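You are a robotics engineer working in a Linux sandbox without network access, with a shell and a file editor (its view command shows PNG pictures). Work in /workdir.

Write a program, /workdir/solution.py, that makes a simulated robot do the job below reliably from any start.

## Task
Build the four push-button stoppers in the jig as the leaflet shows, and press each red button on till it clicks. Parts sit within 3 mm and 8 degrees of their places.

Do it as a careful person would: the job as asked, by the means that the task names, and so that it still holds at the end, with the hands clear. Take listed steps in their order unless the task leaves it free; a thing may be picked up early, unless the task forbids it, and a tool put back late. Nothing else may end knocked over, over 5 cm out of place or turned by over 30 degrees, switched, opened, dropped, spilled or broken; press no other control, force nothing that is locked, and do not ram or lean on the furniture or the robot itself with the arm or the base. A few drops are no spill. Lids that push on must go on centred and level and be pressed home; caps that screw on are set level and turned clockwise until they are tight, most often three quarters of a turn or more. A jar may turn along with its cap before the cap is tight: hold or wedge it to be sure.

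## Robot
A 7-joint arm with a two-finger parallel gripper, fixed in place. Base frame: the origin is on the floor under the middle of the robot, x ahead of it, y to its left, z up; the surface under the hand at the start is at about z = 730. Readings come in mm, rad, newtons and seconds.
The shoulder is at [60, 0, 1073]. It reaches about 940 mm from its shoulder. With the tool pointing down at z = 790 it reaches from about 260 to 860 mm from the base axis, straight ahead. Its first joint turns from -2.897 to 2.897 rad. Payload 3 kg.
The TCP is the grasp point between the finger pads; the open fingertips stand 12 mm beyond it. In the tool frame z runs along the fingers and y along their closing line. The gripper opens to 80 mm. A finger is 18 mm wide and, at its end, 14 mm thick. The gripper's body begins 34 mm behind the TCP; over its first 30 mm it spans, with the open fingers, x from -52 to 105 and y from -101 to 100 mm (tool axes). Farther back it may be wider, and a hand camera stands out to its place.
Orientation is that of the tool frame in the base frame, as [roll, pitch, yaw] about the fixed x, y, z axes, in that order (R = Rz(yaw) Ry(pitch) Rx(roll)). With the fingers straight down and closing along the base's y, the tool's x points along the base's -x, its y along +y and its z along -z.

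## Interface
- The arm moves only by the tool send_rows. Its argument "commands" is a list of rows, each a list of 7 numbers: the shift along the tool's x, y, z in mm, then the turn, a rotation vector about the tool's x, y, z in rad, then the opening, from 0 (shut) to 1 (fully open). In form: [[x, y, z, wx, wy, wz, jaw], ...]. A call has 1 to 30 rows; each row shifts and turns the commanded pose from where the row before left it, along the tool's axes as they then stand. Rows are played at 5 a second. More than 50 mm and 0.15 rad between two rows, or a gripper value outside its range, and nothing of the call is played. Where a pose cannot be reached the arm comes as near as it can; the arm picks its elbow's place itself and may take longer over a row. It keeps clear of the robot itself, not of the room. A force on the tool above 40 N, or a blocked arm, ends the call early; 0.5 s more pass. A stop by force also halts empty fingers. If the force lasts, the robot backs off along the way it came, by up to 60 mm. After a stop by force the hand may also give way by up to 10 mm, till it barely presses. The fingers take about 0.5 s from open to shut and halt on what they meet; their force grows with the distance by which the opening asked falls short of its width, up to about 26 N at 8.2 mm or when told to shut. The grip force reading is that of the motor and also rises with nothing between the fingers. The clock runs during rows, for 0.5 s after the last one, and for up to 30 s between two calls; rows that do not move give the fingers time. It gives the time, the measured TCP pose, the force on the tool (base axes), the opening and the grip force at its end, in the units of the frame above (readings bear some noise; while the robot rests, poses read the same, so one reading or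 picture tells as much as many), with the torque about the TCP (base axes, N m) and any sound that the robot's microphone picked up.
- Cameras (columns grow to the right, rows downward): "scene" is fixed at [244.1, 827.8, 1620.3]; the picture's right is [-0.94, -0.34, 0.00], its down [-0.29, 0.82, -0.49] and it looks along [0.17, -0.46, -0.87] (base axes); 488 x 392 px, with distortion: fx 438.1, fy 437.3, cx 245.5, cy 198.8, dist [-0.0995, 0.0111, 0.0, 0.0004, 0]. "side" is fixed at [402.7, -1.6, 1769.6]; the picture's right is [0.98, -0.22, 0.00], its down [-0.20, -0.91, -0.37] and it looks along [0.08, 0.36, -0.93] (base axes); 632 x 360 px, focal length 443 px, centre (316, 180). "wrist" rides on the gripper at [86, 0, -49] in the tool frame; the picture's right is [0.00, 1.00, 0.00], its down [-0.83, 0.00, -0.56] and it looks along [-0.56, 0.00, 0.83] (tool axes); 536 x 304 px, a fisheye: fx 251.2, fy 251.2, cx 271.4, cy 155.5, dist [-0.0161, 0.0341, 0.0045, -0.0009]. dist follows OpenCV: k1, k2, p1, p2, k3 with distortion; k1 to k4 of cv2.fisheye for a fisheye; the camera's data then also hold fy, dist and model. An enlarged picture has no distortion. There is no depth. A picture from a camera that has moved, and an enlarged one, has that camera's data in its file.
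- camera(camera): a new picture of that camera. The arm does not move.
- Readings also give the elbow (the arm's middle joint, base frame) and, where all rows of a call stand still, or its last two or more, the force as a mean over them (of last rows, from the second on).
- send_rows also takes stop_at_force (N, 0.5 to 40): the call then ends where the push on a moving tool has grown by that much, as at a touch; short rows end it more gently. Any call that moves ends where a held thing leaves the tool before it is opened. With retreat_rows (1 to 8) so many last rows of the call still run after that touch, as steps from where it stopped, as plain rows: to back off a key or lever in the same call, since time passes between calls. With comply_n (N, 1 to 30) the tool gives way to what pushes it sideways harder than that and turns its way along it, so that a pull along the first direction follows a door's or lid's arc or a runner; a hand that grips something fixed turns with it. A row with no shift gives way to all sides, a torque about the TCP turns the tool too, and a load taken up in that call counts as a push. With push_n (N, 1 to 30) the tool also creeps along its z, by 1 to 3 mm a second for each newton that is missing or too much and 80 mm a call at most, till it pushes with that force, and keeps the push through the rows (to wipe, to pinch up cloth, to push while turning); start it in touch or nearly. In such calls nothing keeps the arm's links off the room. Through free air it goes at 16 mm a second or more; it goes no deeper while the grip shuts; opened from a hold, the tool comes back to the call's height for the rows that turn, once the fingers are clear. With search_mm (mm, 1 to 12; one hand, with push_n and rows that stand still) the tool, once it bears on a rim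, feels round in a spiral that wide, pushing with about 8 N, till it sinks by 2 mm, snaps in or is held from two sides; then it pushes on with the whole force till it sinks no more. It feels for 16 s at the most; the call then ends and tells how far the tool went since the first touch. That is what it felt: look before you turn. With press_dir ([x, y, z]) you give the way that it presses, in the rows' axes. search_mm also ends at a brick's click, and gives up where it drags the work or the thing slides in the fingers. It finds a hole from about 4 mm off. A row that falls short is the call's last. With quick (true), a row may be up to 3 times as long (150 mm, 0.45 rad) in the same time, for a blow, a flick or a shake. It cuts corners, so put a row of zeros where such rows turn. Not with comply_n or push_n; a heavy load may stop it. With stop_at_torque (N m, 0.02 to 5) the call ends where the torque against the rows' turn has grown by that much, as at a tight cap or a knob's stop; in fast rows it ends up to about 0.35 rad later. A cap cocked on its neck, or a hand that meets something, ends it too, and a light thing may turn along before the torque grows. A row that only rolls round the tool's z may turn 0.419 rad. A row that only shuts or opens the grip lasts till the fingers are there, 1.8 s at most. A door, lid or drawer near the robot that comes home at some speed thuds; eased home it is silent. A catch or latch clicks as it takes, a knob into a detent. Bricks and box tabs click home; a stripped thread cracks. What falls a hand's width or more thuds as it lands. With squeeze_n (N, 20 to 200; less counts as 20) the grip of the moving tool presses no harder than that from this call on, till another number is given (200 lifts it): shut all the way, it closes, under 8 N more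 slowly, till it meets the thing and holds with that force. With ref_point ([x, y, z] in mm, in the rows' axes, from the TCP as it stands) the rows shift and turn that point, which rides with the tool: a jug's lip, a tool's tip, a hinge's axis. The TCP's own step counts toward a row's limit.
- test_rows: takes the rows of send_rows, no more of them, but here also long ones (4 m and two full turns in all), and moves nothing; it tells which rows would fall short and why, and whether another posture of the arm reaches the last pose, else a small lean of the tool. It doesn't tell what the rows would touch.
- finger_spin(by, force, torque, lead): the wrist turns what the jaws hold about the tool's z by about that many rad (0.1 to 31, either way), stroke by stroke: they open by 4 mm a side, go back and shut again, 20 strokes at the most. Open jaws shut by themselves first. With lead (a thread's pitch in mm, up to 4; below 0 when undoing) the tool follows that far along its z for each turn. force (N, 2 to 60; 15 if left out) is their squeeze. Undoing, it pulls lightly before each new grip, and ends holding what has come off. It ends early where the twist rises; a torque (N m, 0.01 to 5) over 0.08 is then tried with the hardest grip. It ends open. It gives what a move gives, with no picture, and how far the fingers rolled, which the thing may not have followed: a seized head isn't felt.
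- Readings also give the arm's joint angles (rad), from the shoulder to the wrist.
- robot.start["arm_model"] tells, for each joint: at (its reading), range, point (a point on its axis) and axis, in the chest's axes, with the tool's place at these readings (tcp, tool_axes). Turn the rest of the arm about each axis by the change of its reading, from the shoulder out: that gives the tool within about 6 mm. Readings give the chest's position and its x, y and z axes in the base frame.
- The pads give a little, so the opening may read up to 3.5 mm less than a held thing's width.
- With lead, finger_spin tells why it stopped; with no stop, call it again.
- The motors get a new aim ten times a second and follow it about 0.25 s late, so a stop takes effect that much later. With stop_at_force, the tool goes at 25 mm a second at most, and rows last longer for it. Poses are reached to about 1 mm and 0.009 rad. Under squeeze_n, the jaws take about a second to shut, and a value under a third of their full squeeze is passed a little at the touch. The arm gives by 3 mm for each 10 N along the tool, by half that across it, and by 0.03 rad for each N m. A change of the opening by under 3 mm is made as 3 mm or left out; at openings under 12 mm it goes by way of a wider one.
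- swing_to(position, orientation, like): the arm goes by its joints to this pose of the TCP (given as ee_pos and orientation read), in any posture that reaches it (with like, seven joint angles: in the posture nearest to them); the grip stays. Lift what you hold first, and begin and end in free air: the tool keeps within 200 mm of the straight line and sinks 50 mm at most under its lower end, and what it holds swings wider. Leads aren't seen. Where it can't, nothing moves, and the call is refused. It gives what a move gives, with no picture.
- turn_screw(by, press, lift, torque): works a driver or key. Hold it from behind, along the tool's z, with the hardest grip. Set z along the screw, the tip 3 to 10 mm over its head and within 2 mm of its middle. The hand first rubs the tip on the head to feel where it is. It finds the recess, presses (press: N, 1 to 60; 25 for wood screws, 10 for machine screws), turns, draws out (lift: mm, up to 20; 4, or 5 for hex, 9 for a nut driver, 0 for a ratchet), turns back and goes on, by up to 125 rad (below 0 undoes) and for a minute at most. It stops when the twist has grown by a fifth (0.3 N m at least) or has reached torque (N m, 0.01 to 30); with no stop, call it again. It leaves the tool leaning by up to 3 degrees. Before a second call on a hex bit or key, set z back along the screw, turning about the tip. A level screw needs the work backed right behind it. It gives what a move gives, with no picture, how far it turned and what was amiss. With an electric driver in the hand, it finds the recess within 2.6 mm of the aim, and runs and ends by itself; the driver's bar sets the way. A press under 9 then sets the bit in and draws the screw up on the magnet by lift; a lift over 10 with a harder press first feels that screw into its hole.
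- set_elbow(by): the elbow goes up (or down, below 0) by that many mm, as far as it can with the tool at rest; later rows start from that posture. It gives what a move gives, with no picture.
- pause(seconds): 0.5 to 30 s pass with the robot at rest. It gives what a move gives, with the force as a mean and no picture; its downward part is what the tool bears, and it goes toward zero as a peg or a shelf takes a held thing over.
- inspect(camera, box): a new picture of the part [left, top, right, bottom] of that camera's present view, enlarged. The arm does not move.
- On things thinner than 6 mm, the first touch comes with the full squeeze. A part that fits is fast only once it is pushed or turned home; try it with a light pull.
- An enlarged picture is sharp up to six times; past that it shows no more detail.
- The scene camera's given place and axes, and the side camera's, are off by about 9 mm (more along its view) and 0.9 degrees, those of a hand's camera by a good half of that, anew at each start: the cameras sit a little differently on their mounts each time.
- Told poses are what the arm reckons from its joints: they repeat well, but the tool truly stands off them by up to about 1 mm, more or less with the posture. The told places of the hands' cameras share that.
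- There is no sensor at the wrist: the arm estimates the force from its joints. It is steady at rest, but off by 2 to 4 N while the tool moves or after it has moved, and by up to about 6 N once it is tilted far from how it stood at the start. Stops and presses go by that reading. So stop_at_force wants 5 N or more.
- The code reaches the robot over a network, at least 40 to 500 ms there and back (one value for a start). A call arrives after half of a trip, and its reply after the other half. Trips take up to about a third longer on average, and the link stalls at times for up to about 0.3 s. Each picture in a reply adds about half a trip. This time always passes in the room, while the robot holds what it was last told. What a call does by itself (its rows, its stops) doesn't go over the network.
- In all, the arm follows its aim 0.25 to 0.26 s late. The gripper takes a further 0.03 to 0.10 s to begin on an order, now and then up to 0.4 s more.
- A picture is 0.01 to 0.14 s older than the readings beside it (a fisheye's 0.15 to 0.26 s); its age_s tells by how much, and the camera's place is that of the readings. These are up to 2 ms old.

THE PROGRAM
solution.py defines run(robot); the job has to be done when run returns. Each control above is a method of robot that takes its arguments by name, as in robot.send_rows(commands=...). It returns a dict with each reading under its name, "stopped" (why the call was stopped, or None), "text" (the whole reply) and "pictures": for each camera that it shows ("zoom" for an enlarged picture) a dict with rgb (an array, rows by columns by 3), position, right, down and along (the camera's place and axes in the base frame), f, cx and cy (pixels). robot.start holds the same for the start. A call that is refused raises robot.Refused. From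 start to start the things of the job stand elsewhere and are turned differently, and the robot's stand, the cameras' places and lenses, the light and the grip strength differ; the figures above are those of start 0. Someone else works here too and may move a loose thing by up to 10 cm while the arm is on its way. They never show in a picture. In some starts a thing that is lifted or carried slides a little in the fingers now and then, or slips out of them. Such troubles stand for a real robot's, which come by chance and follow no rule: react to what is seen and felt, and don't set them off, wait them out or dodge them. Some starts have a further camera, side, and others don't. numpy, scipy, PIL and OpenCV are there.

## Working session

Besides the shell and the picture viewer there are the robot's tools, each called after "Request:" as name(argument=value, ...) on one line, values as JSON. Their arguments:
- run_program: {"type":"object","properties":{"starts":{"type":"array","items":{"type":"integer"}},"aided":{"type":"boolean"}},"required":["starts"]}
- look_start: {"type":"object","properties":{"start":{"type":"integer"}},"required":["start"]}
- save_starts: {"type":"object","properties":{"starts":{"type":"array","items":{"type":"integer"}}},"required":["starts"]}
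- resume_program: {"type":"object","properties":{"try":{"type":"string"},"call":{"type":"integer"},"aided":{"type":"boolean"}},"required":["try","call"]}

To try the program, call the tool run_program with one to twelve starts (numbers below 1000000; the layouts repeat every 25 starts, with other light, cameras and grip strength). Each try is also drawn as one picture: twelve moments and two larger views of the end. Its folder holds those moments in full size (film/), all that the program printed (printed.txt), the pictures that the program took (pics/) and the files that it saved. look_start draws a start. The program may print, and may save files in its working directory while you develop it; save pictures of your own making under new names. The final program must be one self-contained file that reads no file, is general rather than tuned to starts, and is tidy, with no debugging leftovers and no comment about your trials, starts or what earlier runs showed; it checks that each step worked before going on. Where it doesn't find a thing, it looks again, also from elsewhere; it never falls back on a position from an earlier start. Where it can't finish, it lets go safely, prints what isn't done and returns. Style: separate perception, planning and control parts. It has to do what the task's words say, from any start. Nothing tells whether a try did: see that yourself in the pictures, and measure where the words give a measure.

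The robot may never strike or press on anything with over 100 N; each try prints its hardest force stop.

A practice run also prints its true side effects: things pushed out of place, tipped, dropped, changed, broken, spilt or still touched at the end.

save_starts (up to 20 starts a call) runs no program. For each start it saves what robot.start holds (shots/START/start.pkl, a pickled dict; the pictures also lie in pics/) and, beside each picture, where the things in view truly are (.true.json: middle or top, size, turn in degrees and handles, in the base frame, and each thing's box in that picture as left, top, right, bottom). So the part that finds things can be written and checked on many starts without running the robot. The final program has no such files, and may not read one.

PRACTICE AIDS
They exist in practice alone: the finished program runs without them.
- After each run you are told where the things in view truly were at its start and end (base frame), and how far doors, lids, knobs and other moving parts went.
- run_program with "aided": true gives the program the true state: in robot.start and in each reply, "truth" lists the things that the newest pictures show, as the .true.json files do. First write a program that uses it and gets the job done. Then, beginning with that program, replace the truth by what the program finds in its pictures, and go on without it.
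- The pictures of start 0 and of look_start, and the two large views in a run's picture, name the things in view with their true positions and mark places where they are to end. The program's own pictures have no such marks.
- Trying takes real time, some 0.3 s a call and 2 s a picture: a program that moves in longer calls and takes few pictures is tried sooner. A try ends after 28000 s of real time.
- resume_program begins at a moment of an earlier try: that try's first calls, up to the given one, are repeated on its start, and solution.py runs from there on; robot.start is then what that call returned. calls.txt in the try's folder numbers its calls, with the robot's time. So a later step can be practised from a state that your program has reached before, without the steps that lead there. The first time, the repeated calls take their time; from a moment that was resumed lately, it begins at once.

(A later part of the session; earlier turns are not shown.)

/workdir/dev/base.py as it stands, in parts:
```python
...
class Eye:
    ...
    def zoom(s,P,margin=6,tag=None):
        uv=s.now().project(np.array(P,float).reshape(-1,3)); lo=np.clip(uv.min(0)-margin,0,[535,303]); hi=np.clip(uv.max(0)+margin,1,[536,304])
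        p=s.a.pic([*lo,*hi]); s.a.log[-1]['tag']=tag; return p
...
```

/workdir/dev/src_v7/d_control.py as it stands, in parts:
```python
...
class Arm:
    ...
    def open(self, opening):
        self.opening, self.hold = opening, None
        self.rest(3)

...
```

Request:
run_program(starts=[12,13,14,15], aided=false)

```text
start 12: the program ran to its end; ended at 791 s after 486 calls; force stops 0; side effects: none; picture: runs/031_start12/film.png
truly, at the start (base frame, mm): valve stem middle [389.0, 590.0, 758.0], turned -172.0 degrees; valve seal middle [60.0, 561.0, 734.0], turned -80.0 degrees; cream stopper body middle [291.0, 356.0, 749.0], turned 67.0 degrees; button spring middle [342.0, 394.0, 737.0], turned -47.0 degrees; valve stem middle [145.0, 539.0, 758.0], turned -62.0 degrees; valve seal middle [242.0, 703.0, 734.0], turned -34.0 degrees; black stopper body middle [630.0, 16.0, 749.0], turned 78.0 degrees; button spring middle [395.0, 369.0, 737.0], turned 108.0 degrees; valve stem middle [251.0, 468.0, 758.0], turned -70.0 degrees; valve seal middle [474.0, 490.0, 734.0], turned -118.0 degrees; black stopper body middle [604.0, 120.0, 749.0], turned -71.0 degrees; button spring middle [735.0, 289.0, 737.0], turned -84.0 degrees; valve stem middle [316.0, 657.0, 758.0], turned -161.0 degrees; valve seal middle [454.0, 282.0, 734.0], turned 176.0 degrees; cream stopper body middle [624.0, 319.0, 749.0], turned -108.0 degrees; button spring middle [372.0, 334.0, 737.0], turned -179.0 degrees
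truly, at the end (base frame, mm): valve stem middle [366.0, 480.0, 768.0], turned -173.0 degrees; valve seal middle [526.0, 321.0, 749.0], turned -80.0 degrees; cream stopper body middle [366.0, 480.0, 772.0], turned 70.0 degrees; button spring middle [366.0, 480.0, 782.0], turned -61.0 degrees; valve stem middle [526.0, 320.0, 768.0], turned -63.0 degrees; valve seal middle [472.0, 373.0, 749.0], turned -30.0 degrees; black stopper body middle [473.0, 374.0, 772.0], turned 156.0 degrees; button spring middle [526.0, 321.0, 782.0], turned 111.0 degrees; valve stem middle [420.0, 426.0, 768.0], turned -68.0 degrees; valve seal middle [366.0, 479.0, 749.0], turned -99.0 degrees; black stopper body middle [419.0, 426.0, 772.0], turned -73.0 degrees; valve stem middle [473.0, 374.0, 768.0], turned -159.0 degrees; valve seal middle [420.0, 427.0, 749.0], turned 160.0 degrees; cream stopper body middle [526.0, 320.0, 772.0], turned -108.0 degrees; button spring middle [420.0, 426.0, 782.0], turned -178.0 degrees; push button middle [420.0, 426.0, 798.0], turned 49.0 degrees
All four stoppers are built and their buttons clicked.

start 13: the program ran to its end; ended at 829 s after 514 calls; force stops 0; side effects: none; picture: runs/031_start13/film.png
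truly, at the start (base frame, mm): valve stem middle [410.0, 218.0, 758.0], turned 73.0 degrees; valve seal middle [437.0, 702.0, 734.0], turned 66.0 degrees; cream stopper body middle [656.0, 79.0, 749.0], turned -102.0 degrees; button spring middle [205.0, 457.0, 737.0], turned 146.0 degrees; valve stem middle [537.0, 440.0, 758.0], turned -120.0 degrees; valve seal middle [213.0, 405.0, 734.0], turned -141.0 degrees; black stopper body middle [855.0, 37.0, 749.0], turned 83.0 degrees; button spring middle [392.0, 303.0, 737.0], turned -94.0 degrees; valve stem middle [273.0, 441.0, 758.0], turned 26.0 degrees; valve seal middle [398.0, 602.0, 734.0], turned 19.0 degrees; black stopper body middle [722.0, 10.0, 749.0], turned 20.0 degrees; button spring middle [317.0, 238.0, 737.0], turned 4.0 degrees; valve stem middle [516.0, 551.0, 758.0], turned 162.0 degrees; valve seal middle [464.0, 86.0, 734.0], turned -171.0 degrees; cream stopper body middle [776.0, 102.0, 749.0], turned 19.0 degrees; button spring middle [549.0, 47.0, 737.0], turned 1.0 degrees
truly, at the end (base frame, mm): valve stem middle [526.0, 320.0, 768.0], turned 70.0 degrees; valve seal middle [632.0, 213.0, 749.0], turned 65.0 degrees; cream stopper body middle [474.0, 373.0, 772.0], turned -100.0 degrees; button spring middle [632.0, 214.0, 782.0], turned 142.0 degrees; valve stem middle [473.0, 373.0, 768.0], turned -122.0 degrees; valve seal middle [579.0, 267.0, 749.0], turned -145.0 degrees; black stopper body middle [579.0, 267.0, 772.0], turned 164.0 degrees; button spring middle [473.0, 373.0, 782.0], turned -97.0 degrees; valve stem middle [632.0, 214.0, 768.0], turned 23.0 degrees; valve seal middle [473.0, 373.0, 749.0], turned -147.0 degrees; black stopper body middle [526.0, 320.0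, 772.0], turned 19.0 degrees; button spring middle [526.0, 321.0, 782.0], turned 1.0 degrees; valve stem middle [579.0, 267.0, 768.0], turned 161.0 degrees; valve seal middle [526.0, 321.0, 749.0], turned -172.0 degrees; cream stopper body middle [632.0, 213.0, 772.0], turned 20.0 degrees; button spring middle [579.0, 268.0, 782.0], turned 5.0 degrees
All four stoppers are built and their buttons clicked.

start 14: the program ran to its end; ended at 805 s after 525 calls; force stops 0; side effects: none; picture: runs/031_start14/film.png
truly, at the start (base frame, mm): valve stem middle [349.0, 684.0, 758.0], turned -142.0 degrees; valve seal middle [299.0, 391.0, 734.0], turned 125.0 degrees; cream stopper body middle [683.0, 179.0, 749.0], turned 73.0 degrees; button spring middle [266.0, 638.0, 737.0], turned 137.0 degrees; valve stem middle [267.0, 452.0, 758.0], turned -50.0 degrees; valve seal middle [280.0, 516.0, 734.0], turned 18.0 degrees; black stopper body middle [641.0, 103.0, 749.0], turned 143.0 degrees; button spring middle [478.0, 618.0, 737.0], turned -127.0 degrees; valve stem middle [202.0, 661.0, 758.0], turned -97.0 degrees; valve seal middle [404.0, 326.0, 734.0], turned -130.0 degrees; black stopper body middle [827.0, 424.0, 749.0], turned 116.0 degrees; button spring middle [691.0, 270.0, 737.0], turned -118.0 degrees; valve stem middle [321.0, 596.0, 758.0], turned -7.0 degrees; valve seal middle [139.0, 675.0, 734.0], turned 135.0 degrees; cream stopper body middle [832.0, 240.0, 749.0], turned -68.0 degrees; button spring middle [646.0, 280.0, 737.0], turned 100.0 degrees
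truly, at the end (base frame, mm): valve stem middle [544.0, 444.0, 768.0], turned -140.0 degrees; valve seal middle [544.0, 443.0, 749.0], turned 126.0 degrees; cream stopper body middle [438.0, 550.0, 772.0], turned 77.0 degrees; button spring middle [438.0, 550.0, 782.0], turned 117.0 degrees; valve stem middle [491.0, 497.0, 768.0], turned -46.0 degrees; valve seal middle [437.0, 550.0, 749.0], turned 21.0 degrees; black stopper body middle [491.0, 497.0, 772.0], turned 143.0 degrees; button spring middle [597.0, 389.0, 782.0], turned 79.0 degrees; valve stem middle [597.0, 390.0, 768.0], turned -94.0 degrees; valve seal middle [491.0, 497.0, 749.0], turned -134.0 degrees; black stopper body middle [544.0, 444.0, 772.0], turned 117.0 degrees; button spring middle [543.0, 443.0, 782.0], turned -94.0 degrees; valve stem middle [437.0, 550.0, 768.0], turned -3.0 degrees; valve seal middle [596.0, 390.0, 749.0], turned 132.0 degrees; cream stopper body middle [596.0, 390.0, 772.0], turned -55.0 degrees; push button middle [437.0, 550.0, 798.0], turned 8.0 degrees
All four stoppers are built and their buttons clicked.

start 15: the program ran to its end; ended at 798 s after 513 calls; force stops 0; side effects: none; picture: runs/031_start15/film.png
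truly, at the start (base frame, mm): valve stem middle [181.0, 647.0, 758.0], turned -85.0 degrees; valve seal middle [261.0, 666.0, 734.0], turned 180.0 degrees; cream stopper body middle [604.0, 26.0, 749.0], turned 95.0 degrees; button spring middle [197.0, 500.0, 737.0], turned 27.0 degrees; valve stem middle [396.0, 626.0, 758.0], turned -133.0 degrees; valve seal middle [376.0, 254.0, 734.0], turned 66.0 degrees; black stopper body middle [751.0, 141.0, 749.0], turned -43.0 degrees; button spring middle [185.0, 403.0, 737.0], turned 16.0 degrees; valve stem middle [325.0, 541.0, 758.0], turned 118.0 degrees; valve seal middle [270.0, 285.0, 734.0], turned 47.0 degrees; black stopper body middle [402.0, 346.0, 749.0], turned -5.0 degrees; button spring middle [640.0, 340.0, 737.0], turned 145.0 degrees; valve stem middle [575.0, 384.0, 758.0], turned 122.0 degrees; valve seal middle [437.0, 538.0, 734.0], turned 89.0 degrees; cream stopper body middle [814.0, 197.0, 749.0], turned 134.0 degrees; button spring middle [315.0, 400.0, 737.0], turned 2.0 degrees
truly, at the end (base frame, mm): valve stem middle [562.0, 284.0, 768.0], turned -85.0 degrees; valve seal middle [562.0, 284.0, 749.0], turned 176.0 degrees; cream stopper body middle [402.0, 444.0, 772.0], turned 92.0 degrees; button spring middle [562.0, 285.0, 782.0], turned 32.0 degrees; valve stem middle [509.0, 338.0, 768.0], turned -135.0 degrees; valve seal middle [455.0, 390.0, 749.0], turned 19.0 degrees; black stopper body middle [508.0, 337.0, 772.0], turned -45.0 degrees; valve stem middle [403.0, 444.0, 768.0], turned 117.0 degrees; valve seal middle [508.0, 337.0, 749.0], turned 42.0 degrees; black stopper body middle [455.0, 391.0, 772.0], turned -31.0 degrees; valve stem middle [455.0, 390.0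, 768.0], turned 118.0 degrees; valve seal middle [402.0, 444.0, 749.0], turned 94.0 degrees; cream stopper body middle [561.0, 284.0, 772.0], turned 130.0 degrees; push button middle [403.0, 444.0, 798.0], turned -57.0 degrees; push button middle [455.0, 390.0, 798.0], turned 77.0 degrees; push button middle [509.0, 338.0, 798.0], turned 117.0 degrees
All four stoppers are built and their buttons clicked.
```

View /workdir/runs/031_start12/film.png

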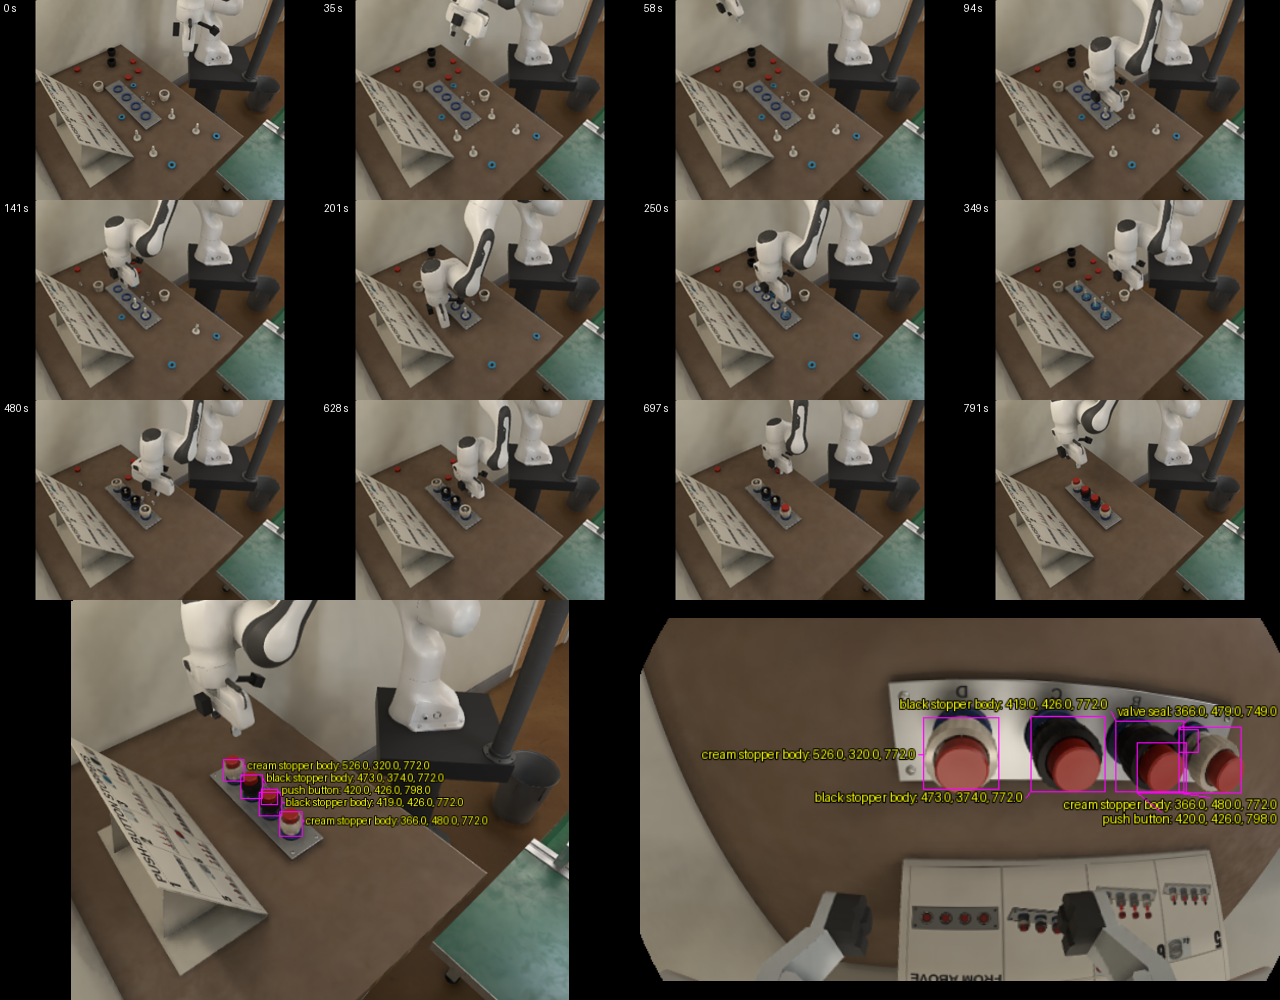

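```bash
cd /workdir; ls runs/031_start12 runs/031_start12/film; ls runs/031_start12/pics | tail -8; tail -12 runs/031_start12/calls.txt | cut -c1-220; cat dev/mont.py
```

```text
runs/031_start12:
calls.txt
film
film.png
pics
printed.txt
solution.py

runs/031_start12/film:
00_0s.png
01_35s.png
02_58s.png
03_94s.png
04_141s.png
05_201s.png
06_250s.png
07_349s.png
08_480s.png
09_628s.png
10_697s.png
11_791s.png
516_zoom.json
516_zoom.png
518_zoom.json
518_zoom.png
526_zoom.json
526_zoom.png
538_zoom.json
538_zoom.png
475 775.3 s send_rows
476 776.4 s send_rows
477 777.5 s send_rows
478 778.6 s send_rows
479 780.8 s send_rows
480 783.5 s send_rows
481 785.4 s send_rows
482 786.5 s send_rows
483 788.0 s send_rows
484 789.1 s send_rows
485 789.4 s inspect
486 791.0 s send_rows
import sys,cv2,numpy as np
def mont(ims,out,cols=3,scale=1.0):
    h=max(i.shape[0] for i in ims); w=max(i.shape[1] for i in ims)
    rows=(len(ims)+cols-1)//cols
    M=np.zeros((rows*h,cols*w,3),np.uint8)
    for k,i in enumerate(ims):
        M[k//cols*h:k//cols*h+i.shape[0],k%cols*w:k%cols*w+i.shape[1]]=i
    if scale!=1: M=cv2.resize(M,None,fx=scale,fy=scale,interpolation=cv2.INTER_CUBIC if scale>1 else cv2.INTER_AREA)
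    cv2.imwrite(out,M)
if __name__=='__main__':
    out,cols,scale=sys.argv[1],int(sys.argv[2]),float(sys.argv[3])
    ims=[]
    for f in sys.argv[4:]:
        i=cv2.imread(f); cv2.putText(i,f.split('/')[-1][:-4],(3,12),0,0.4,(0,255,255),1); ims.append(i)
    mont(ims,out,cols,scale)
```

```bash
cd /workdir; cat > dev/ends.py <<'E'
import sys,cv2,numpy as np
ims=[]
for r in sys.argv[2:]:
    i=cv2.imread(f'runs/{r}/film.png')[600:1000].copy(); cv2.putText(i,r,(3,14),0,0.5,(0,255,255),1); ims.append(i)
cv2.imwrite(sys.argv[1],np.vstack(ims))
E
python3 dev/ends.py /tmp/ends.png 031_start13 031_start14 031_start15
cat > dev/camz.py <<'E'
import sys,json,glob,os
for r in sys.argv[1:]:
    out=[]
    for f in sorted(glob.glob(f'runs/{r}/pics/*.json')):
        j=json.load(open(f))
        if 'zoom' in f: out.append((os.path.basename(f)[:3],j['position']))
    print(r,len(out),' '.join(f"{n}:{p[2]:.0f}" for n,p in out))
E
ls runs/031_start13/pics | wc -l;  ls runs/031_start13/pics | head -30 | tr '\n' ' '; cat runs/031_start13/pics/$(ls runs/031_start13/pics | grep zoom.json | tail -1); python3 dev/camz.py 031_start12 031_start13
```

```text
188
000_scene.json 000_scene.png 000_side.json 000_side.png 000_wrist.json 000_wrist.png 001_wrist.json 001_wrist.png 003_wrist.json 003_wrist.png 007_zoom.json 007_zoom.png 011_zoom.json 011_zoom.png 014_zoom.json 014_zoom.png 018_zoom.json 018_zoom.png 021_zoom.json 021_zoom.png 025_zoom.json 025_zoom.png 029_wrist.json 029_wrist.png 031_zoom.json 031_zoom.png 032_zoom.json 032_zoom.png 042_zoom.json 042_zoom.png {"position": [570.4, 153.8, 881.6], "right": [-0.7067, 0.7075, 0.001], "down": [0.5862, 0.5846, 0.5609], "along": [0.3963, 0.397, -0.8279], "f": 959.9, "cx": 272.4, "cy": 154.7, "age_s": 0.228}031_start12 80 007:1019 011:988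 014:955 018:988 022:905 025:898 035:1056 036:1056 045:1098 046:1098 048:1099 049:1099 052:1098 053:1098 056:1098 057:1098 060:890 074:853 086:881 088:891 098:852 110:881 112:892 122:852 133:880 136:892 147:852 158:881 160:867 173:876 184:881 186:867 199:874 210:882 212:867 222:875 233:880 235:868 247:876 256:882 258:882 268:891 279:882 281:883 290:892 299:882 301:884 309:892 320:881 322:883 333:892 343:881 346:867 354:875 365:881 367:867 375:876 386:882 388:867 399:876 410:881 412:855 420:856 428:886 431:886 433:867 442:876 452:881 454:871 463:878 474:881 476:873 485:878 496:881 498:868 508:879 516:881 518:870 526:879 538:882
031_start13 88 007:1019 011:988 014:955 018:988 021:904 025:897 031:1055 032:1056 042:1099 043:1099 045:1099 047:1099 049:1099 050:1099 053:1099 054:1099 057:891 071:853 083:882 085:890 095:853 107:882 109:891 122:853 131:881 133:893 143:852 151:881 153:868 168:1029 171:884 175:883 177:866 190:876 197:882 200:868 209:876 220:881 222:867 234:875 243:881 245:881 254:879 262:883 265:883 267:866 276:875 284:882 286:884 295:892 302:881 304:884 313:891 324:881 326:872 335:1029 345:813 353:899 356:882 367:891 376:882 378:882 387:891 398:881 400:867 408:876 419:881 421:869 431:877 442:881 444:867 452:875 463:881 469:867 478:876 486:881 488:872 496:879 506:881 508:870 518:879 526:881 528:870 540:878 548:881 550:870 558:879 567:882
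```

View /tmp/ends.png

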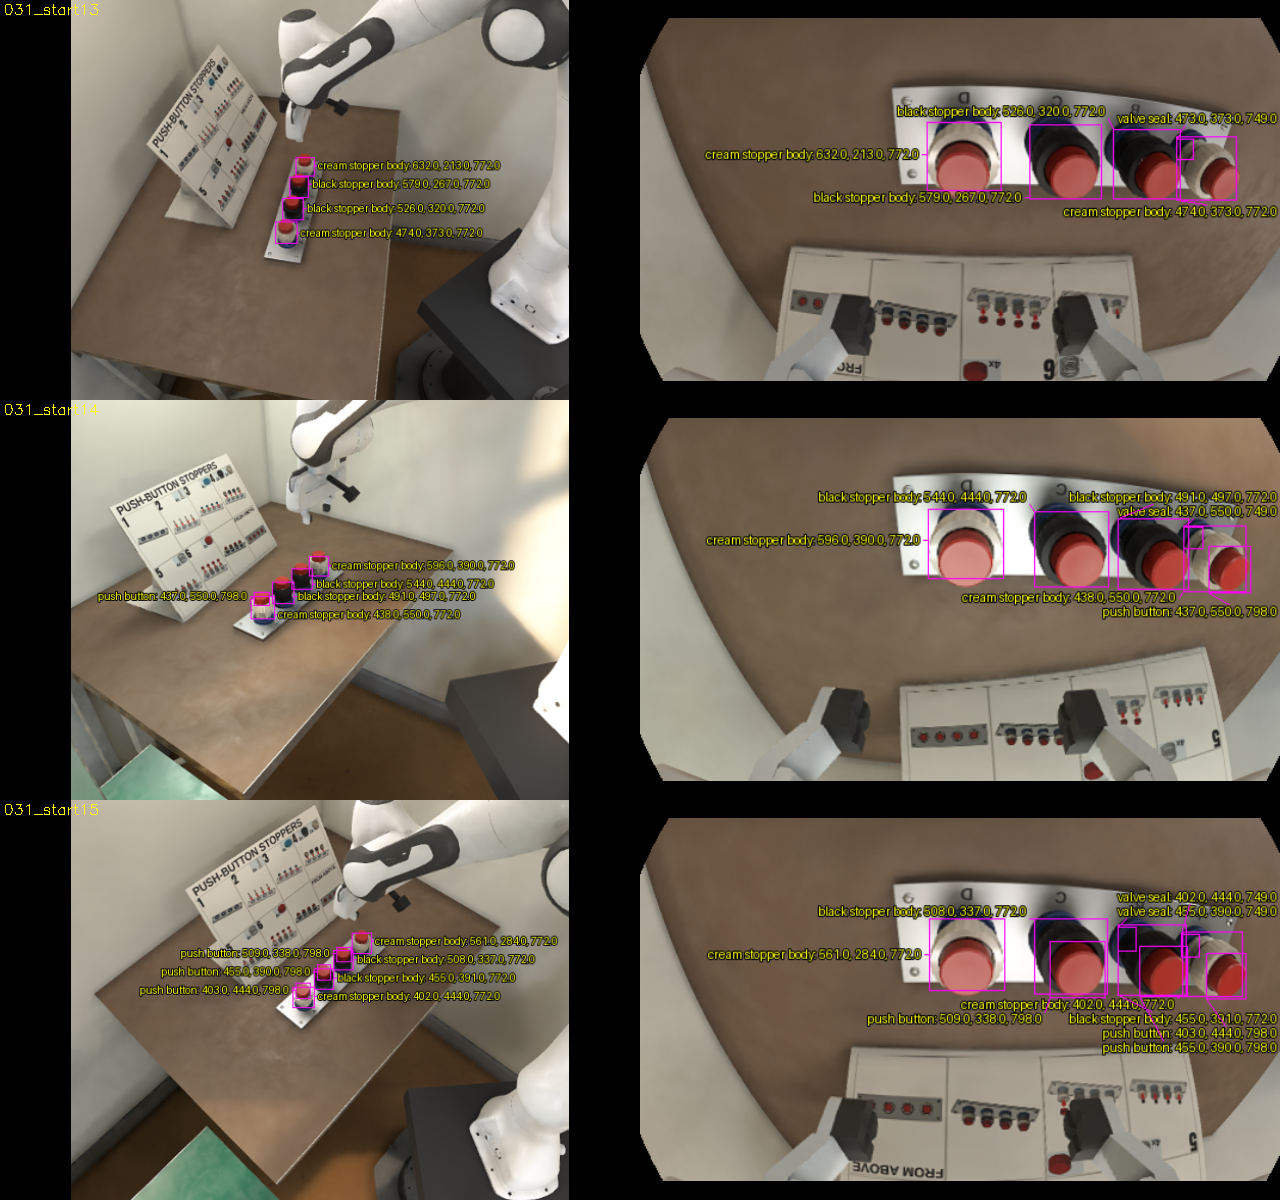

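```bash
cd /workdir; cat > dev/camz.py <<'E'
"""Classify a clean run's pictures; print the story in brief. s=sight h=hold c=confirm K=seek ?=other"""
import sys,json,glob,os,numpy as np
def story(r):
    out=[]
    for f in sorted(glob.glob(f'runs/{r}/pics/*zoom.json'),key=lambda f:int(os.path.basename(f).split('_')[0])):
        j=json.load(open(f)); out.append((os.path.basename(f).split('_')[0],np.array(j['position']),j['f']))
    k=max(i for i,(n,p,f) in enumerate(out[:30]) if p[2]>1090)
    return out[k+1:],k+1
if __name__=='__main__':
  for r in sys.argv[1:]:
    out,k=story(r)
    print(r,'prep',k,'pics',len(out),' '.join(f"{n}:{p[2]:.0f}"+('K' if 1020<p[2]<1035 else '') for n,p,f in out))
E
python3 dev/camz.py 031_start14 031_start15
P=runs/031_start13/pics; python3 dev/mont.py /tmp/m.png 4 0.6 $P/153_zoom.png $P/168_zoom.png $P/171_zoom.png $P/175_zoom.png $P/245_zoom.png $P/254_zoom.png $P/326_zoom.png $P/335_zoom.png $P/345_zoom.png $P/353_zoom.png $P/356_zoom.png $P/367_zoom.png
```

```text
031_start14 prep 16 pics 72 058:890 068:852 077:880 079:891 089:853 101:881 103:891 117:851 126:881 128:890 140:852 148:881 150:865 159:875 171:881 173:867 185:874 194:880 197:868 208:875 219:880 221:868 231:874 242:881 244:883 253:892 262:880 264:884 273:891 282:880 289:829 303:829 312:898 315:898 318:882 326:890 337:881 339:870 346:870 354:898 357:898 360:883 368:891 376:880 379:868 389:875 396:881 398:867 409:876 419:881 422:868 430:876 439:881 441:879 449:878 456:886 459:886 463:868 474:875 485:880 487:871 498:878 509:880 511:870 520:878 531:881 533:870 542:878 551:881 553:870 564:878 576:880
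031_start15 prep 16 pics 78 058:891 069:852 080:881 082:891 084:1029K 088:906 092:907 095:891 105:852 113:881 115:892 125:852 136:881 138:891 151:852 163:881 165:867 176:875 188:880 190:868 200:1029K 203:883 207:882 209:867 212:866 221:875 231:881 234:868 242:875 250:881 252:866 261:875 272:880 274:884 286:891 297:880 299:883 307:891 318:881 320:884 322:882 332:891 340:881 343:884 353:1028K 356:897 360:897 362:882 371:891 381:881 383:867 392:876 402:882 404:867 413:876 422:881 424:868 434:1028K 437:885 440:885 442:867 451:876 461:881 463:868 472:876 482:881 484:870 493:878 504:881 506:871 514:878 523:882 525:869 533:879 545:881 547:870 555:879 564:881
```

View /tmp/m.png

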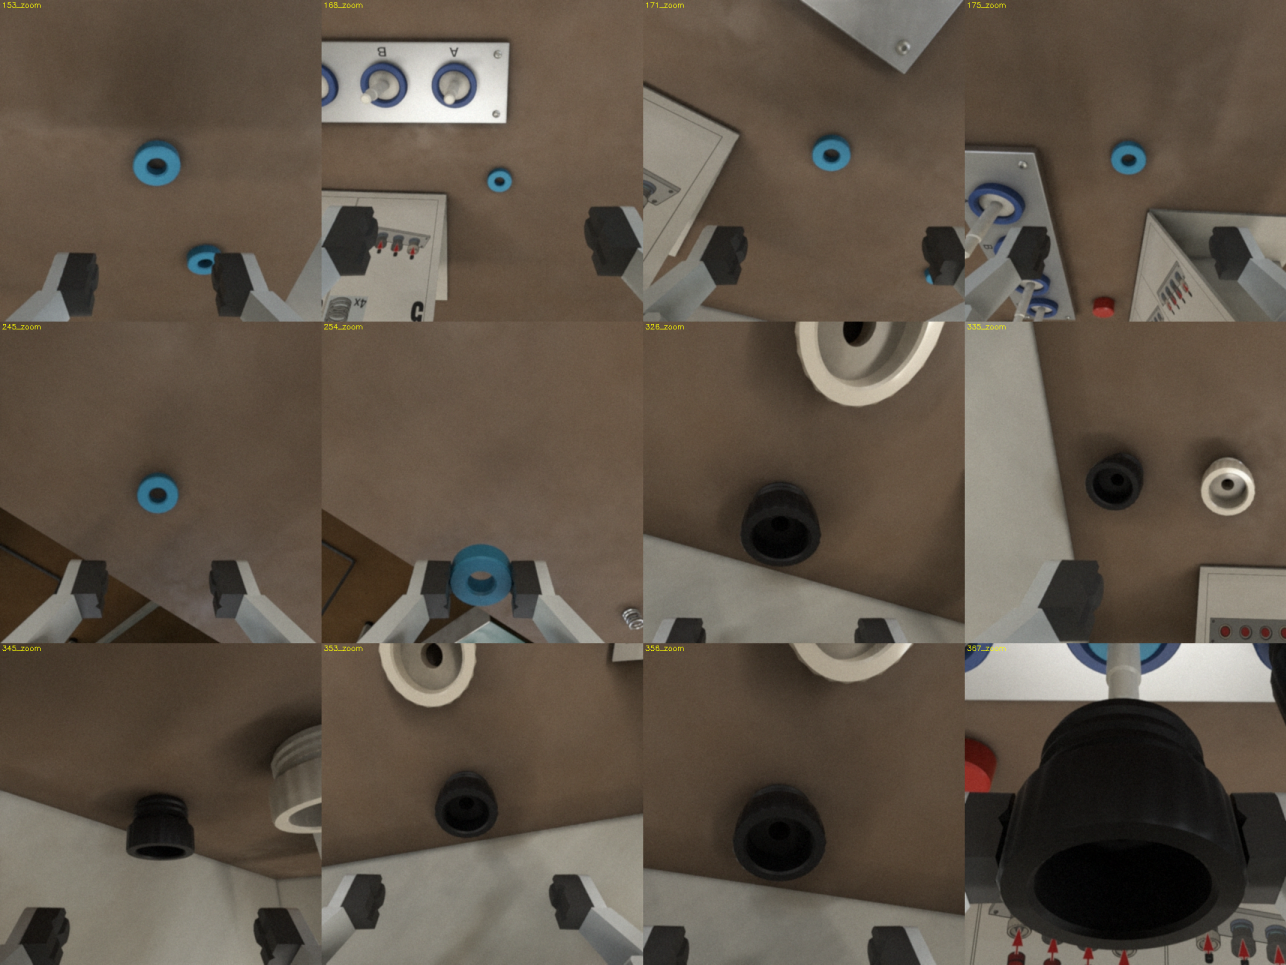

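Request:
run_program(starts=[16,17,18,19], aided=false)

```text
start 16: the program ran to its end; ended at 927 s after 586 calls; force stops 0; side effects: none; picture: runs/032_start16/film.png
truly, at the start (base frame, mm): valve stem middle [891.0, 229.0, 758.0], turned 178.0 degrees; valve seal middle [606.0, 190.0, 734.0], turned 93.0 degrees; cream stopper body middle [787.0, -108.0, 749.0], turned 12.0 degrees; button spring middle [498.0, -261.0, 737.0], turned -138.0 degrees; valve stem middle [819.0, 132.0, 758.0], turned -54.0 degrees; valve seal middle [616.0, -112.0, 734.0], turned -110.0 degrees; black stopper body middle [604.0, -377.0, 749.0], turned -3.0 degrees; button spring middle [544.0, -93.0, 737.0], turned -35.0 degrees; valve stem middle [614.0, 242.0, 758.0], turned -153.0 degrees; valve seal middle [557.0, 116.0, 734.0], turned 18.0 degrees; black stopper body middle [777.0, -504.0, 749.0], turned -54.0 degrees; button spring middle [606.0, 79.0, 737.0], turned -6.0 degrees; valve stem middle [731.0, 260.0, 758.0], turned -19.0 degrees; valve seal middle [791.0, -1.0, 734.0], turned 137.0 degrees; cream stopper body middle [716.0, -387.0, 749.0], turned 134.0 degrees; button spring middle [535.0, -171.0, 737.0], turned 17.0 degrees
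truly, at the end (base frame, mm): valve stem middle [698.0, -196.0, 768.0], turned 178.0 degrees; valve seal middle [698.0, -197.0, 749.0], turned 89.0 degrees; cream stopper body middle [699.0, 30.0, 772.0], turned 15.0 degrees; button spring middle [697.0, -196.0, 782.0], turned -142.0 degrees; valve stem middle [698.0, 30.0, 768.0], turned -44.0 degrees; black stopper body middle [698.0, -46.0, 772.0], turned -3.0 degrees; valve stem middle [698.0, -46.0, 768.0], turned -152.0 degrees; valve seal middle [698.0, -120.0, 749.0], turned 19.0 degrees; black stopper body middle [699.0, -120.0, 772.0], turned -86.0 degrees; valve stem middle [699.0, -120.0, 768.0], turned -15.0 degrees; valve seal middle [699.0, 30.0, 749.0], turned 131.0 degrees; cream stopper body middle [698.0, -196.0, 772.0], turned 129.0 degrees; push button middle [698.0, 30.0, 798.0], turned -59.0 degrees; push button middle [698.0, -46.0, 798.0], turned 0.0 degrees; push button middle [698.0, -196.0, 798.0], turned -20.0 degrees; push button middle [699.0, -120.0, 798.0], turned 55.0 degrees
All four stoppers are built and their buttons clicked.

start 17: the program ran to its end; ended at 821 s after 509 calls; force stops 0; side effects: none; picture: runs/032_start17/film.png
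truly, at the start (base frame, mm): valve stem middle [387.0, 547.0, 758.0], turned -50.0 degrees; valve seal middle [312.0, 408.0, 734.0], turned 174.0 degrees; cream stopper body middle [617.0, 167.0, 749.0], turned 86.0 degrees; button spring middle [264.0, 610.0, 737.0], turned 19.0 degrees; valve stem middle [179.0, 475.0, 758.0], turned 138.0 degrees; valve seal middle [492.0, 312.0, 734.0], turned 123.0 degrees; black stopper body middle [704.0, 13.0, 749.0], turned -117.0 degrees; button spring middle [545.0, 220.0, 737.0], turned -174.0 degrees; valve stem middle [339.0, 595.0, 758.0], turned -51.0 degrees; valve seal middle [466.0, 209.0, 734.0], turned 140.0 degrees; black stopper body middle [717.0, 317.0, 749.0], turned -118.0 degrees; button spring middle [274.0, 522.0, 737.0], turned -169.0 degrees; valve stem middle [487.0, 536.0, 758.0], turned -28.0 degrees; valve seal middle [290.0, 695.0, 734.0], turned 8.0 degrees; cream stopper body middle [777.0, 165.0, 749.0], turned 16.0 degrees; button spring middle [430.0, 356.0, 737.0], turned -153.0 degrees
truly, at the end (base frame, mm): valve stem middle [526.0, 391.0, 768.0], turned -48.0 degrees; valve seal middle [579.0, 338.0, 749.0], turned 175.0 degrees; cream stopper body middle [473.0, 444.0, 772.0], turned 90.0 degrees; button spring middle [632.0, 285.0, 782.0], turned 18.0 degrees; valve stem middle [632.0, 285.0, 768.0], turned 140.0 degrees; valve seal middle [472.0, 444.0, 749.0], turned 126.0 degrees; black stopper body middle [579.0, 338.0, 772.0], turned -118.0 degrees; button spring middle [525.0, 392.0, 782.0], turned -177.0 degrees; valve stem middle [579.0, 338.0, 768.0], turned -57.0 degrees; valve seal middle [526.0, 391.0, 749.0], turned 144.0 degrees; black stopper body middle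 [525.0, 391.0, 772.0], turned -113.0 degrees; button spring middle [579.0, 338.0, 782.0], turned -167.0 degrees; valve stem middle [473.0, 444.0, 768.0], turned -30.0 degrees; valve seal middle [632.0, 285.0, 749.0], turned 6.0 degrees; cream stopper body middle [632.0, 284.0, 772.0], turned 13.0 degrees; push button middle [473.0, 444.0, 798.0], turned 4.0 degrees
All four stoppers are built and their buttons clicked.

start 18: the program ran to its end; ended at 2528 s after 833 calls; force stops 0; side effects: none; picture: runs/032_start18/film.png
truly, at the start (base frame, mm): valve stem middle [240.0, 469.0, 758.0], turned -62.0 degrees; valve seal middle [344.0, 628.0, 734.0], turned 7.0 degrees; cream stopper body middle [554.0, 442.0, 749.0], turned -149.0 degrees; button spring middle [120.0, 419.0, 737.0], turned 114.0 degrees; valve stem middle [294.0, 599.0, 758.0], turned -39.0 degrees; valve seal middle [167.0, 579.0, 734.0], turned -43.0 degrees; black stopper body middle [715.0, 191.0, 749.0], turned -106.0 degrees; button spring middle [307.0, 480.0, 737.0], turned -122.0 degrees; valve stem middle [212.0, 549.0, 758.0], turned 24.0 degrees; valve seal middle [292.0, 303.0, 734.0], turned -141.0 degrees; black stopper body middle [880.0, 269.0, 749.0], turned -179.0 degrees; button spring middle [300.0, 251.0, 737.0], turned 111.0 degrees; valve stem middle [388.0, 216.0, 758.0], turned 160.0 degrees; valve seal middle [359.0, 540.0, 734.0], turned 112.0 degrees; cream stopper body middle [812.0, 215.0, 749.0], turned 74.0 degrees; button spring middle [428.0, 320.0, 737.0], turned -39.0 degrees
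truly, at the end (base frame, mm): valve stem middle [402.0, 444.0, 768.0], turned -61.0 degrees; valve seal middle [507.0, 337.0, 749.0], turned 12.0 degrees; cream stopper body middle [403.0, 443.0, 772.0], turned -151.0 degrees; button spring middle [561.0, 285.0, 782.0], turned 111.0 degrees; valve stem middle [507.0, 337.0, 768.0], turned -37.0 degrees; valve seal middle [561.0, 285.0, 749.0], turned -41.0 degrees; black stopper body middle [455.0, 391.0, 772.0], turned -103.0 degrees; button spring middle [403.0, 443.0, 782.0], turned -85.0 degrees; valve stem middle [561.0, 285.0, 768.0], turned 20.0 degrees; valve seal middle [455.0, 391.0, 749.0], turned -143.0 degrees; black stopper body middle [731.0, 258.0, 749.0], turned 59.0 degrees; button spring middle [455.0, 391.0, 782.0], turned 115.0 degrees; valve stem middle [455.0, 391.0, 768.0], turned 156.0 degrees; valve seal middle [402.0, 443.0, 749.0], turned 71.0 degrees; cream stopper body middle [561.0, 286.0, 772.0], turned 79.0 degrees; button spring middle [428.0, 320.0, 737.0], turned -39.0 degrees
Not done: nest C from the black body on (no black body could be picked up)

start 19: the program ran to its end; ended at 1141 s after 585 calls; force stops 0; side effects: none; picture: runs/032_start19/film.png
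truly, at the start (base frame, mm): valve stem middle [347.0, -97.0, 758.0], turned -137.0 degrees; valve seal middle [540.0, 51.0, 734.0], turned 30.0 degrees; cream stopper body middle [382.0, -339.0, 749.0], turned -68.0 degrees; button spring middle [425.0, -27.0, 737.0], turned -38.0 degrees; valve stem middle [450.0, 155.0, 758.0], turned 2.0 degrees; valve seal middle [450.0, -74.0, 734.0], turned 112.0 degrees; black stopper body middle [420.0, -594.0, 749.0], turned -84.0 degrees; button spring middle [612.0, 78.0, 737.0], turned 89.0 degrees; valve stem middle [594.0, 152.0, 758.0], turned 96.0 degrees; valve seal middle [600.0, 15.0, 734.0], turned 136.0 degrees; black stopper body middle [602.0, -461.0, 749.0], turned -137.0 degrees; button spring middle [362.0, -197.0, 737.0], turned -86.0 degrees; valve stem middle [374.0, -1.0, 758.0], turned 119.0 degrees; valve seal middle [659.0, -286.0, 734.0], turned -118.0 degrees; cream stopper body middle [442.0, -444.0, 749.0], turned 14.0 degrees; button spring middle [630.0, -219.0, 737.0], turned -42.0 degrees
truly, at the end (base frame, mm): valve stem middle [548.0, -146.0, 768.0], turned -134.0 degrees; valve seal middle [548.0, -296.0, 749.0], turned 26.0 degrees; cream stopper body middle [549.0, -71.0, 772.0], turned -67.0 degrees; button spring middle [548.0, -70.0, 782.0], turned -37.0 degrees; valve stem middle [548.0, -296.0, 768.0], turned 6.0 degrees; valve seal middle [549.0, -71.0, 749.0], turned 108.0 degrees; black stopper body middle [548.0, -222.0, 772.0], turned -30.0 degrees; button spring middle [548.0, -222.0, 782.0], turned 85.0 degrees; valve stem middle [548.0, -221.0, 768.0], turned 95.0 degrees; valve seal middle [548.0, -146.0, 749.0], turned 109.0 degrees; black stopper body middle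 [548.0, -147.0, 772.0], turned -141.0 degrees; button spring middle [548.0, -146.0, 782.0], turned -88.0 degrees; valve stem middle [549.0, -71.0, 768.0], turned 112.0 degrees; valve seal middle [547.0, -221.0, 749.0], turned -98.0 degrees; cream stopper body middle [548.0, -296.0, 772.0], turned 18.0 degrees; button spring middle [548.0, -296.0, 782.0], turned 155.0 degrees
All four stoppers are built and their buttons clicked.
```

View /workdir/runs/032_start18/film.png

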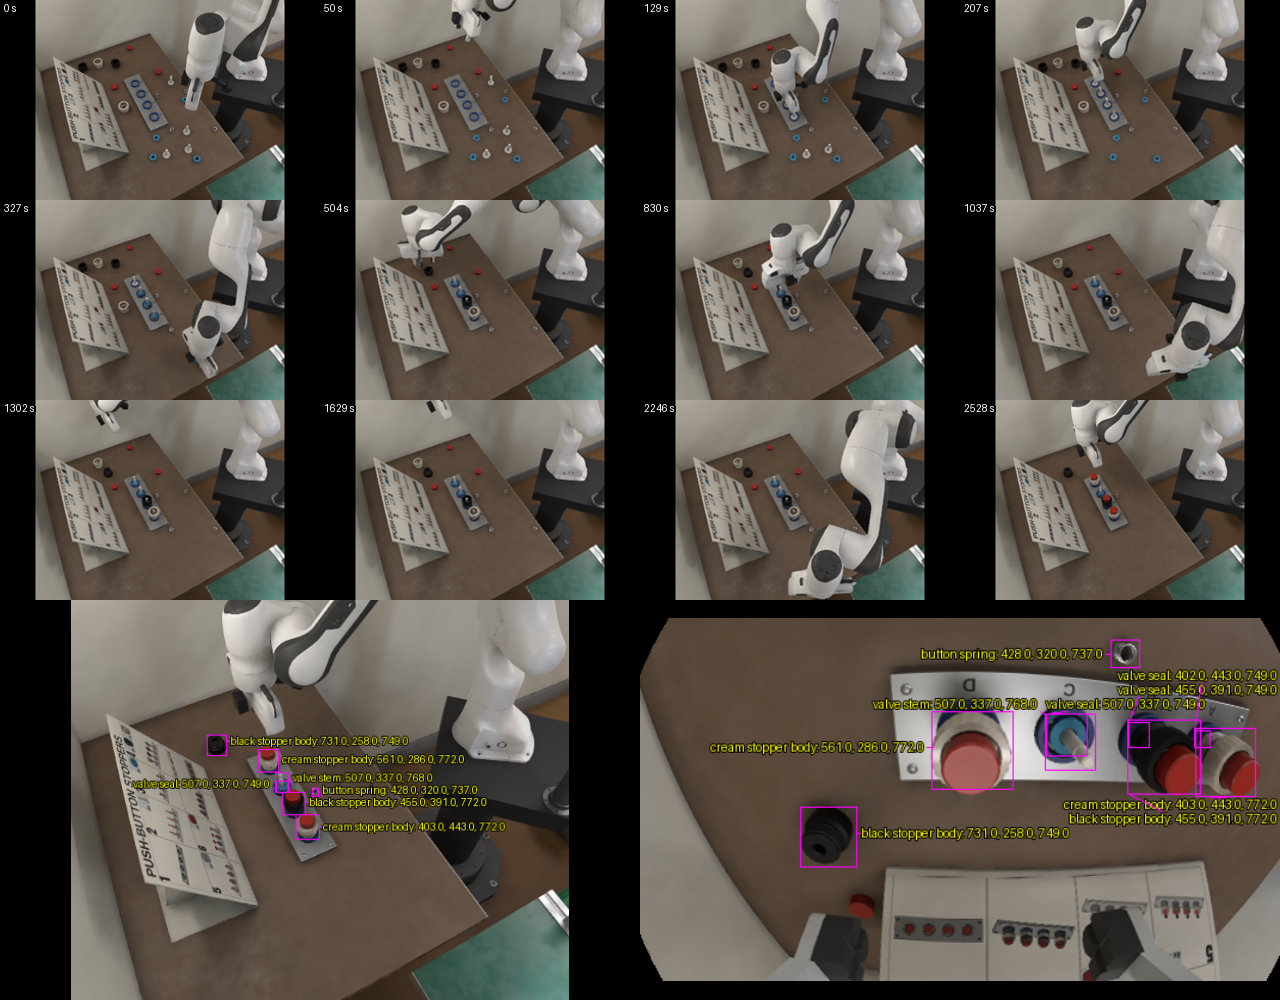

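```bash
cd /workdir; python3 dev/camz.py 032_start18 032_start19 032_start16 032_start17
```

```text
032_start18 prep 16 pics 189 063:891 076:852 087:881 089:891 099:853 107:882 110:891 120:852 130:881 132:891 143:852 154:880 156:868 166:875 174:881 176:866 189:874 200:881 202:867 213:875 221:881 223:866 233:874 244:881 246:883 258:891 269:880 271:885 280:891 288:881 304:918 315:919 332:898 336:899 338:883 349:1028K 352:898 355:898 358:884 371:1029K 375:906 378:906 380:1028K 384:906 387:906 389:1029K 392:1028K 395:886 398:886 401:1028K 403:1029K 406:907 410:907 412:1029K 416:930 419:929 421:1030K 425:905 428:904 430:1030K 433:1028K 435:1028K 438:904 441:905 444:1028K 446:1029K 448:1028K 451:890 454:890 456:1028K 460:905 463:906 465:1029K 468:895 471:895 473:1098 474:1098 481:1098 482:1098 488:1097 489:1097 491:1098 492:1098 494:884 496:1028K 499:904 502:904 505:1027K 508:906 511:906 513:1029K 517:901 520:901 522:1029K 525:895 528:894 530:1029K 534:884 537:886 539:1029K 541:1029K 544:1029K 547:937 550:937 552:1029K 554:1029K 557:1028K 560:899 563:900 565:1028K 567:1028K 569:1029K 573:896 576:896 578:1028K 581:895 584:894 586:1029K 589:902 592:902 594:1098 595:1098 597:1099 598:1099 600:1098 601:1098 608:1099 609:1099 611:1029K 622:847 631:932 634:1028K 637:937 640:937 642:1027K 646:881 649:881 651:1027K 653:1028K 655:1028K 657:1028K 660:898 667:898 670:1029K 677:850 687:851 689:1029K 691:1026K 695:886 698:887 700:1028K 702:1028K 704:1027K 707:887 714:885 716:1030K 720:904 723:904 729:1030K 732:907 735:907 738:908 741:908 744:902 747:900 749:1029K 753:898 756:898 758:884 766:890 776:881 778:866 789:876 799:881 801:867 809:875 817:881 819:867 827:876 837:881 839:870 849:879 860:881 862:869 870:879 881:881 884:873 895:878 904:881
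032_start19 prep 16 pics 83 073:891 083:852 092:881 094:891 107:851 115:882 118:892 129:851 139:881 146:890 159:851 170:880 172:866 181:876 189:880 191:866 200:874 210:880 212:868 221:874 229:880 231:867 240:874 243:866 251:884 259:885 262:881 264:880 267:866 275:875 286:880 288:883 297:890 308:880 310:884 320:890 330:881 332:872 343:871 350:854 354:898 356:883 365:891 374:880 376:882 385:890 392:880 398:868 408:875 418:880 420:867 429:874 439:880 441:867 450:875 460:880 462:856 470:855 477:886 480:886 484:867 492:874 502:880 504:870 514:878 525:880 527:872 537:877 548:881 550:845 560:844 567:887 570:887 572:870 582:878 593:880 602:829 609:830 619:887 622:887 624:871 632:878 644:880
032_start16 prep 16 pics 83 055:890 065:852 069:894 078:906 082:906 086:881 089:881 091:892 101:852 112:882 115:891 124:852 136:882 138:892 148:852 159:881 175:922 184:924 201:907 205:906 207:891 220:852 230:882 233:867 241:874 251:881 253:867 262:1028K 265:883 269:882 271:866 280:875 288:882 290:866 300:875 311:880 313:867 323:874 331:881 333:883 343:890 351:881 353:882 364:892 371:880 380:932 390:932 400:897 403:898 406:883 416:891 427:881 429:883 440:891 451:881 453:867 461:875 471:881 473:867 485:875 495:882 497:867 507:874 514:881 516:868 527:876 537:881 539:870 547:880 559:882 561:868 569:879 577:880 579:871 590:1028K 593:887 596:887 598:870 608:879 616:880 618:870 628:878 640:881
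032_start17 prep 16 pics 68 060:890 071:851 083:881 086:890 098:853 109:882 112:891 122:852 133:881 136:891 147:852 157:880 159:867 172:875 183:882 185:866 194:875 204:881 206:867 215:874 223:881 225:866 235:875 246:880 248:883 257:890 268:880 270:883 282:890 293:881 295:882 303:891 311:881 313:884 322:890 332:881 334:868 344:875 352:881 354:868 366:875 374:881 376:867 385:876 396:882 398:866 407:876 418:882 420:872 431:878 441:881 443:871 451:879 460:881 473:917 484:918 494:886 497:887 500:870 508:879 519:881 521:858 529:859 536:844 539:887 541:870 550:879 561:881
```

```bash
cd /workdir; P=runs/032_start18/pics; L=""; for n in 304 315 332 336 338 349 352 355 358 371 375 378 380 384 387 389; do L="$L $P/${n}_zoom.png"; done; python3 dev/mont.py /tmp/m.png 4 0.6 $L
```

```text
(no output)
```

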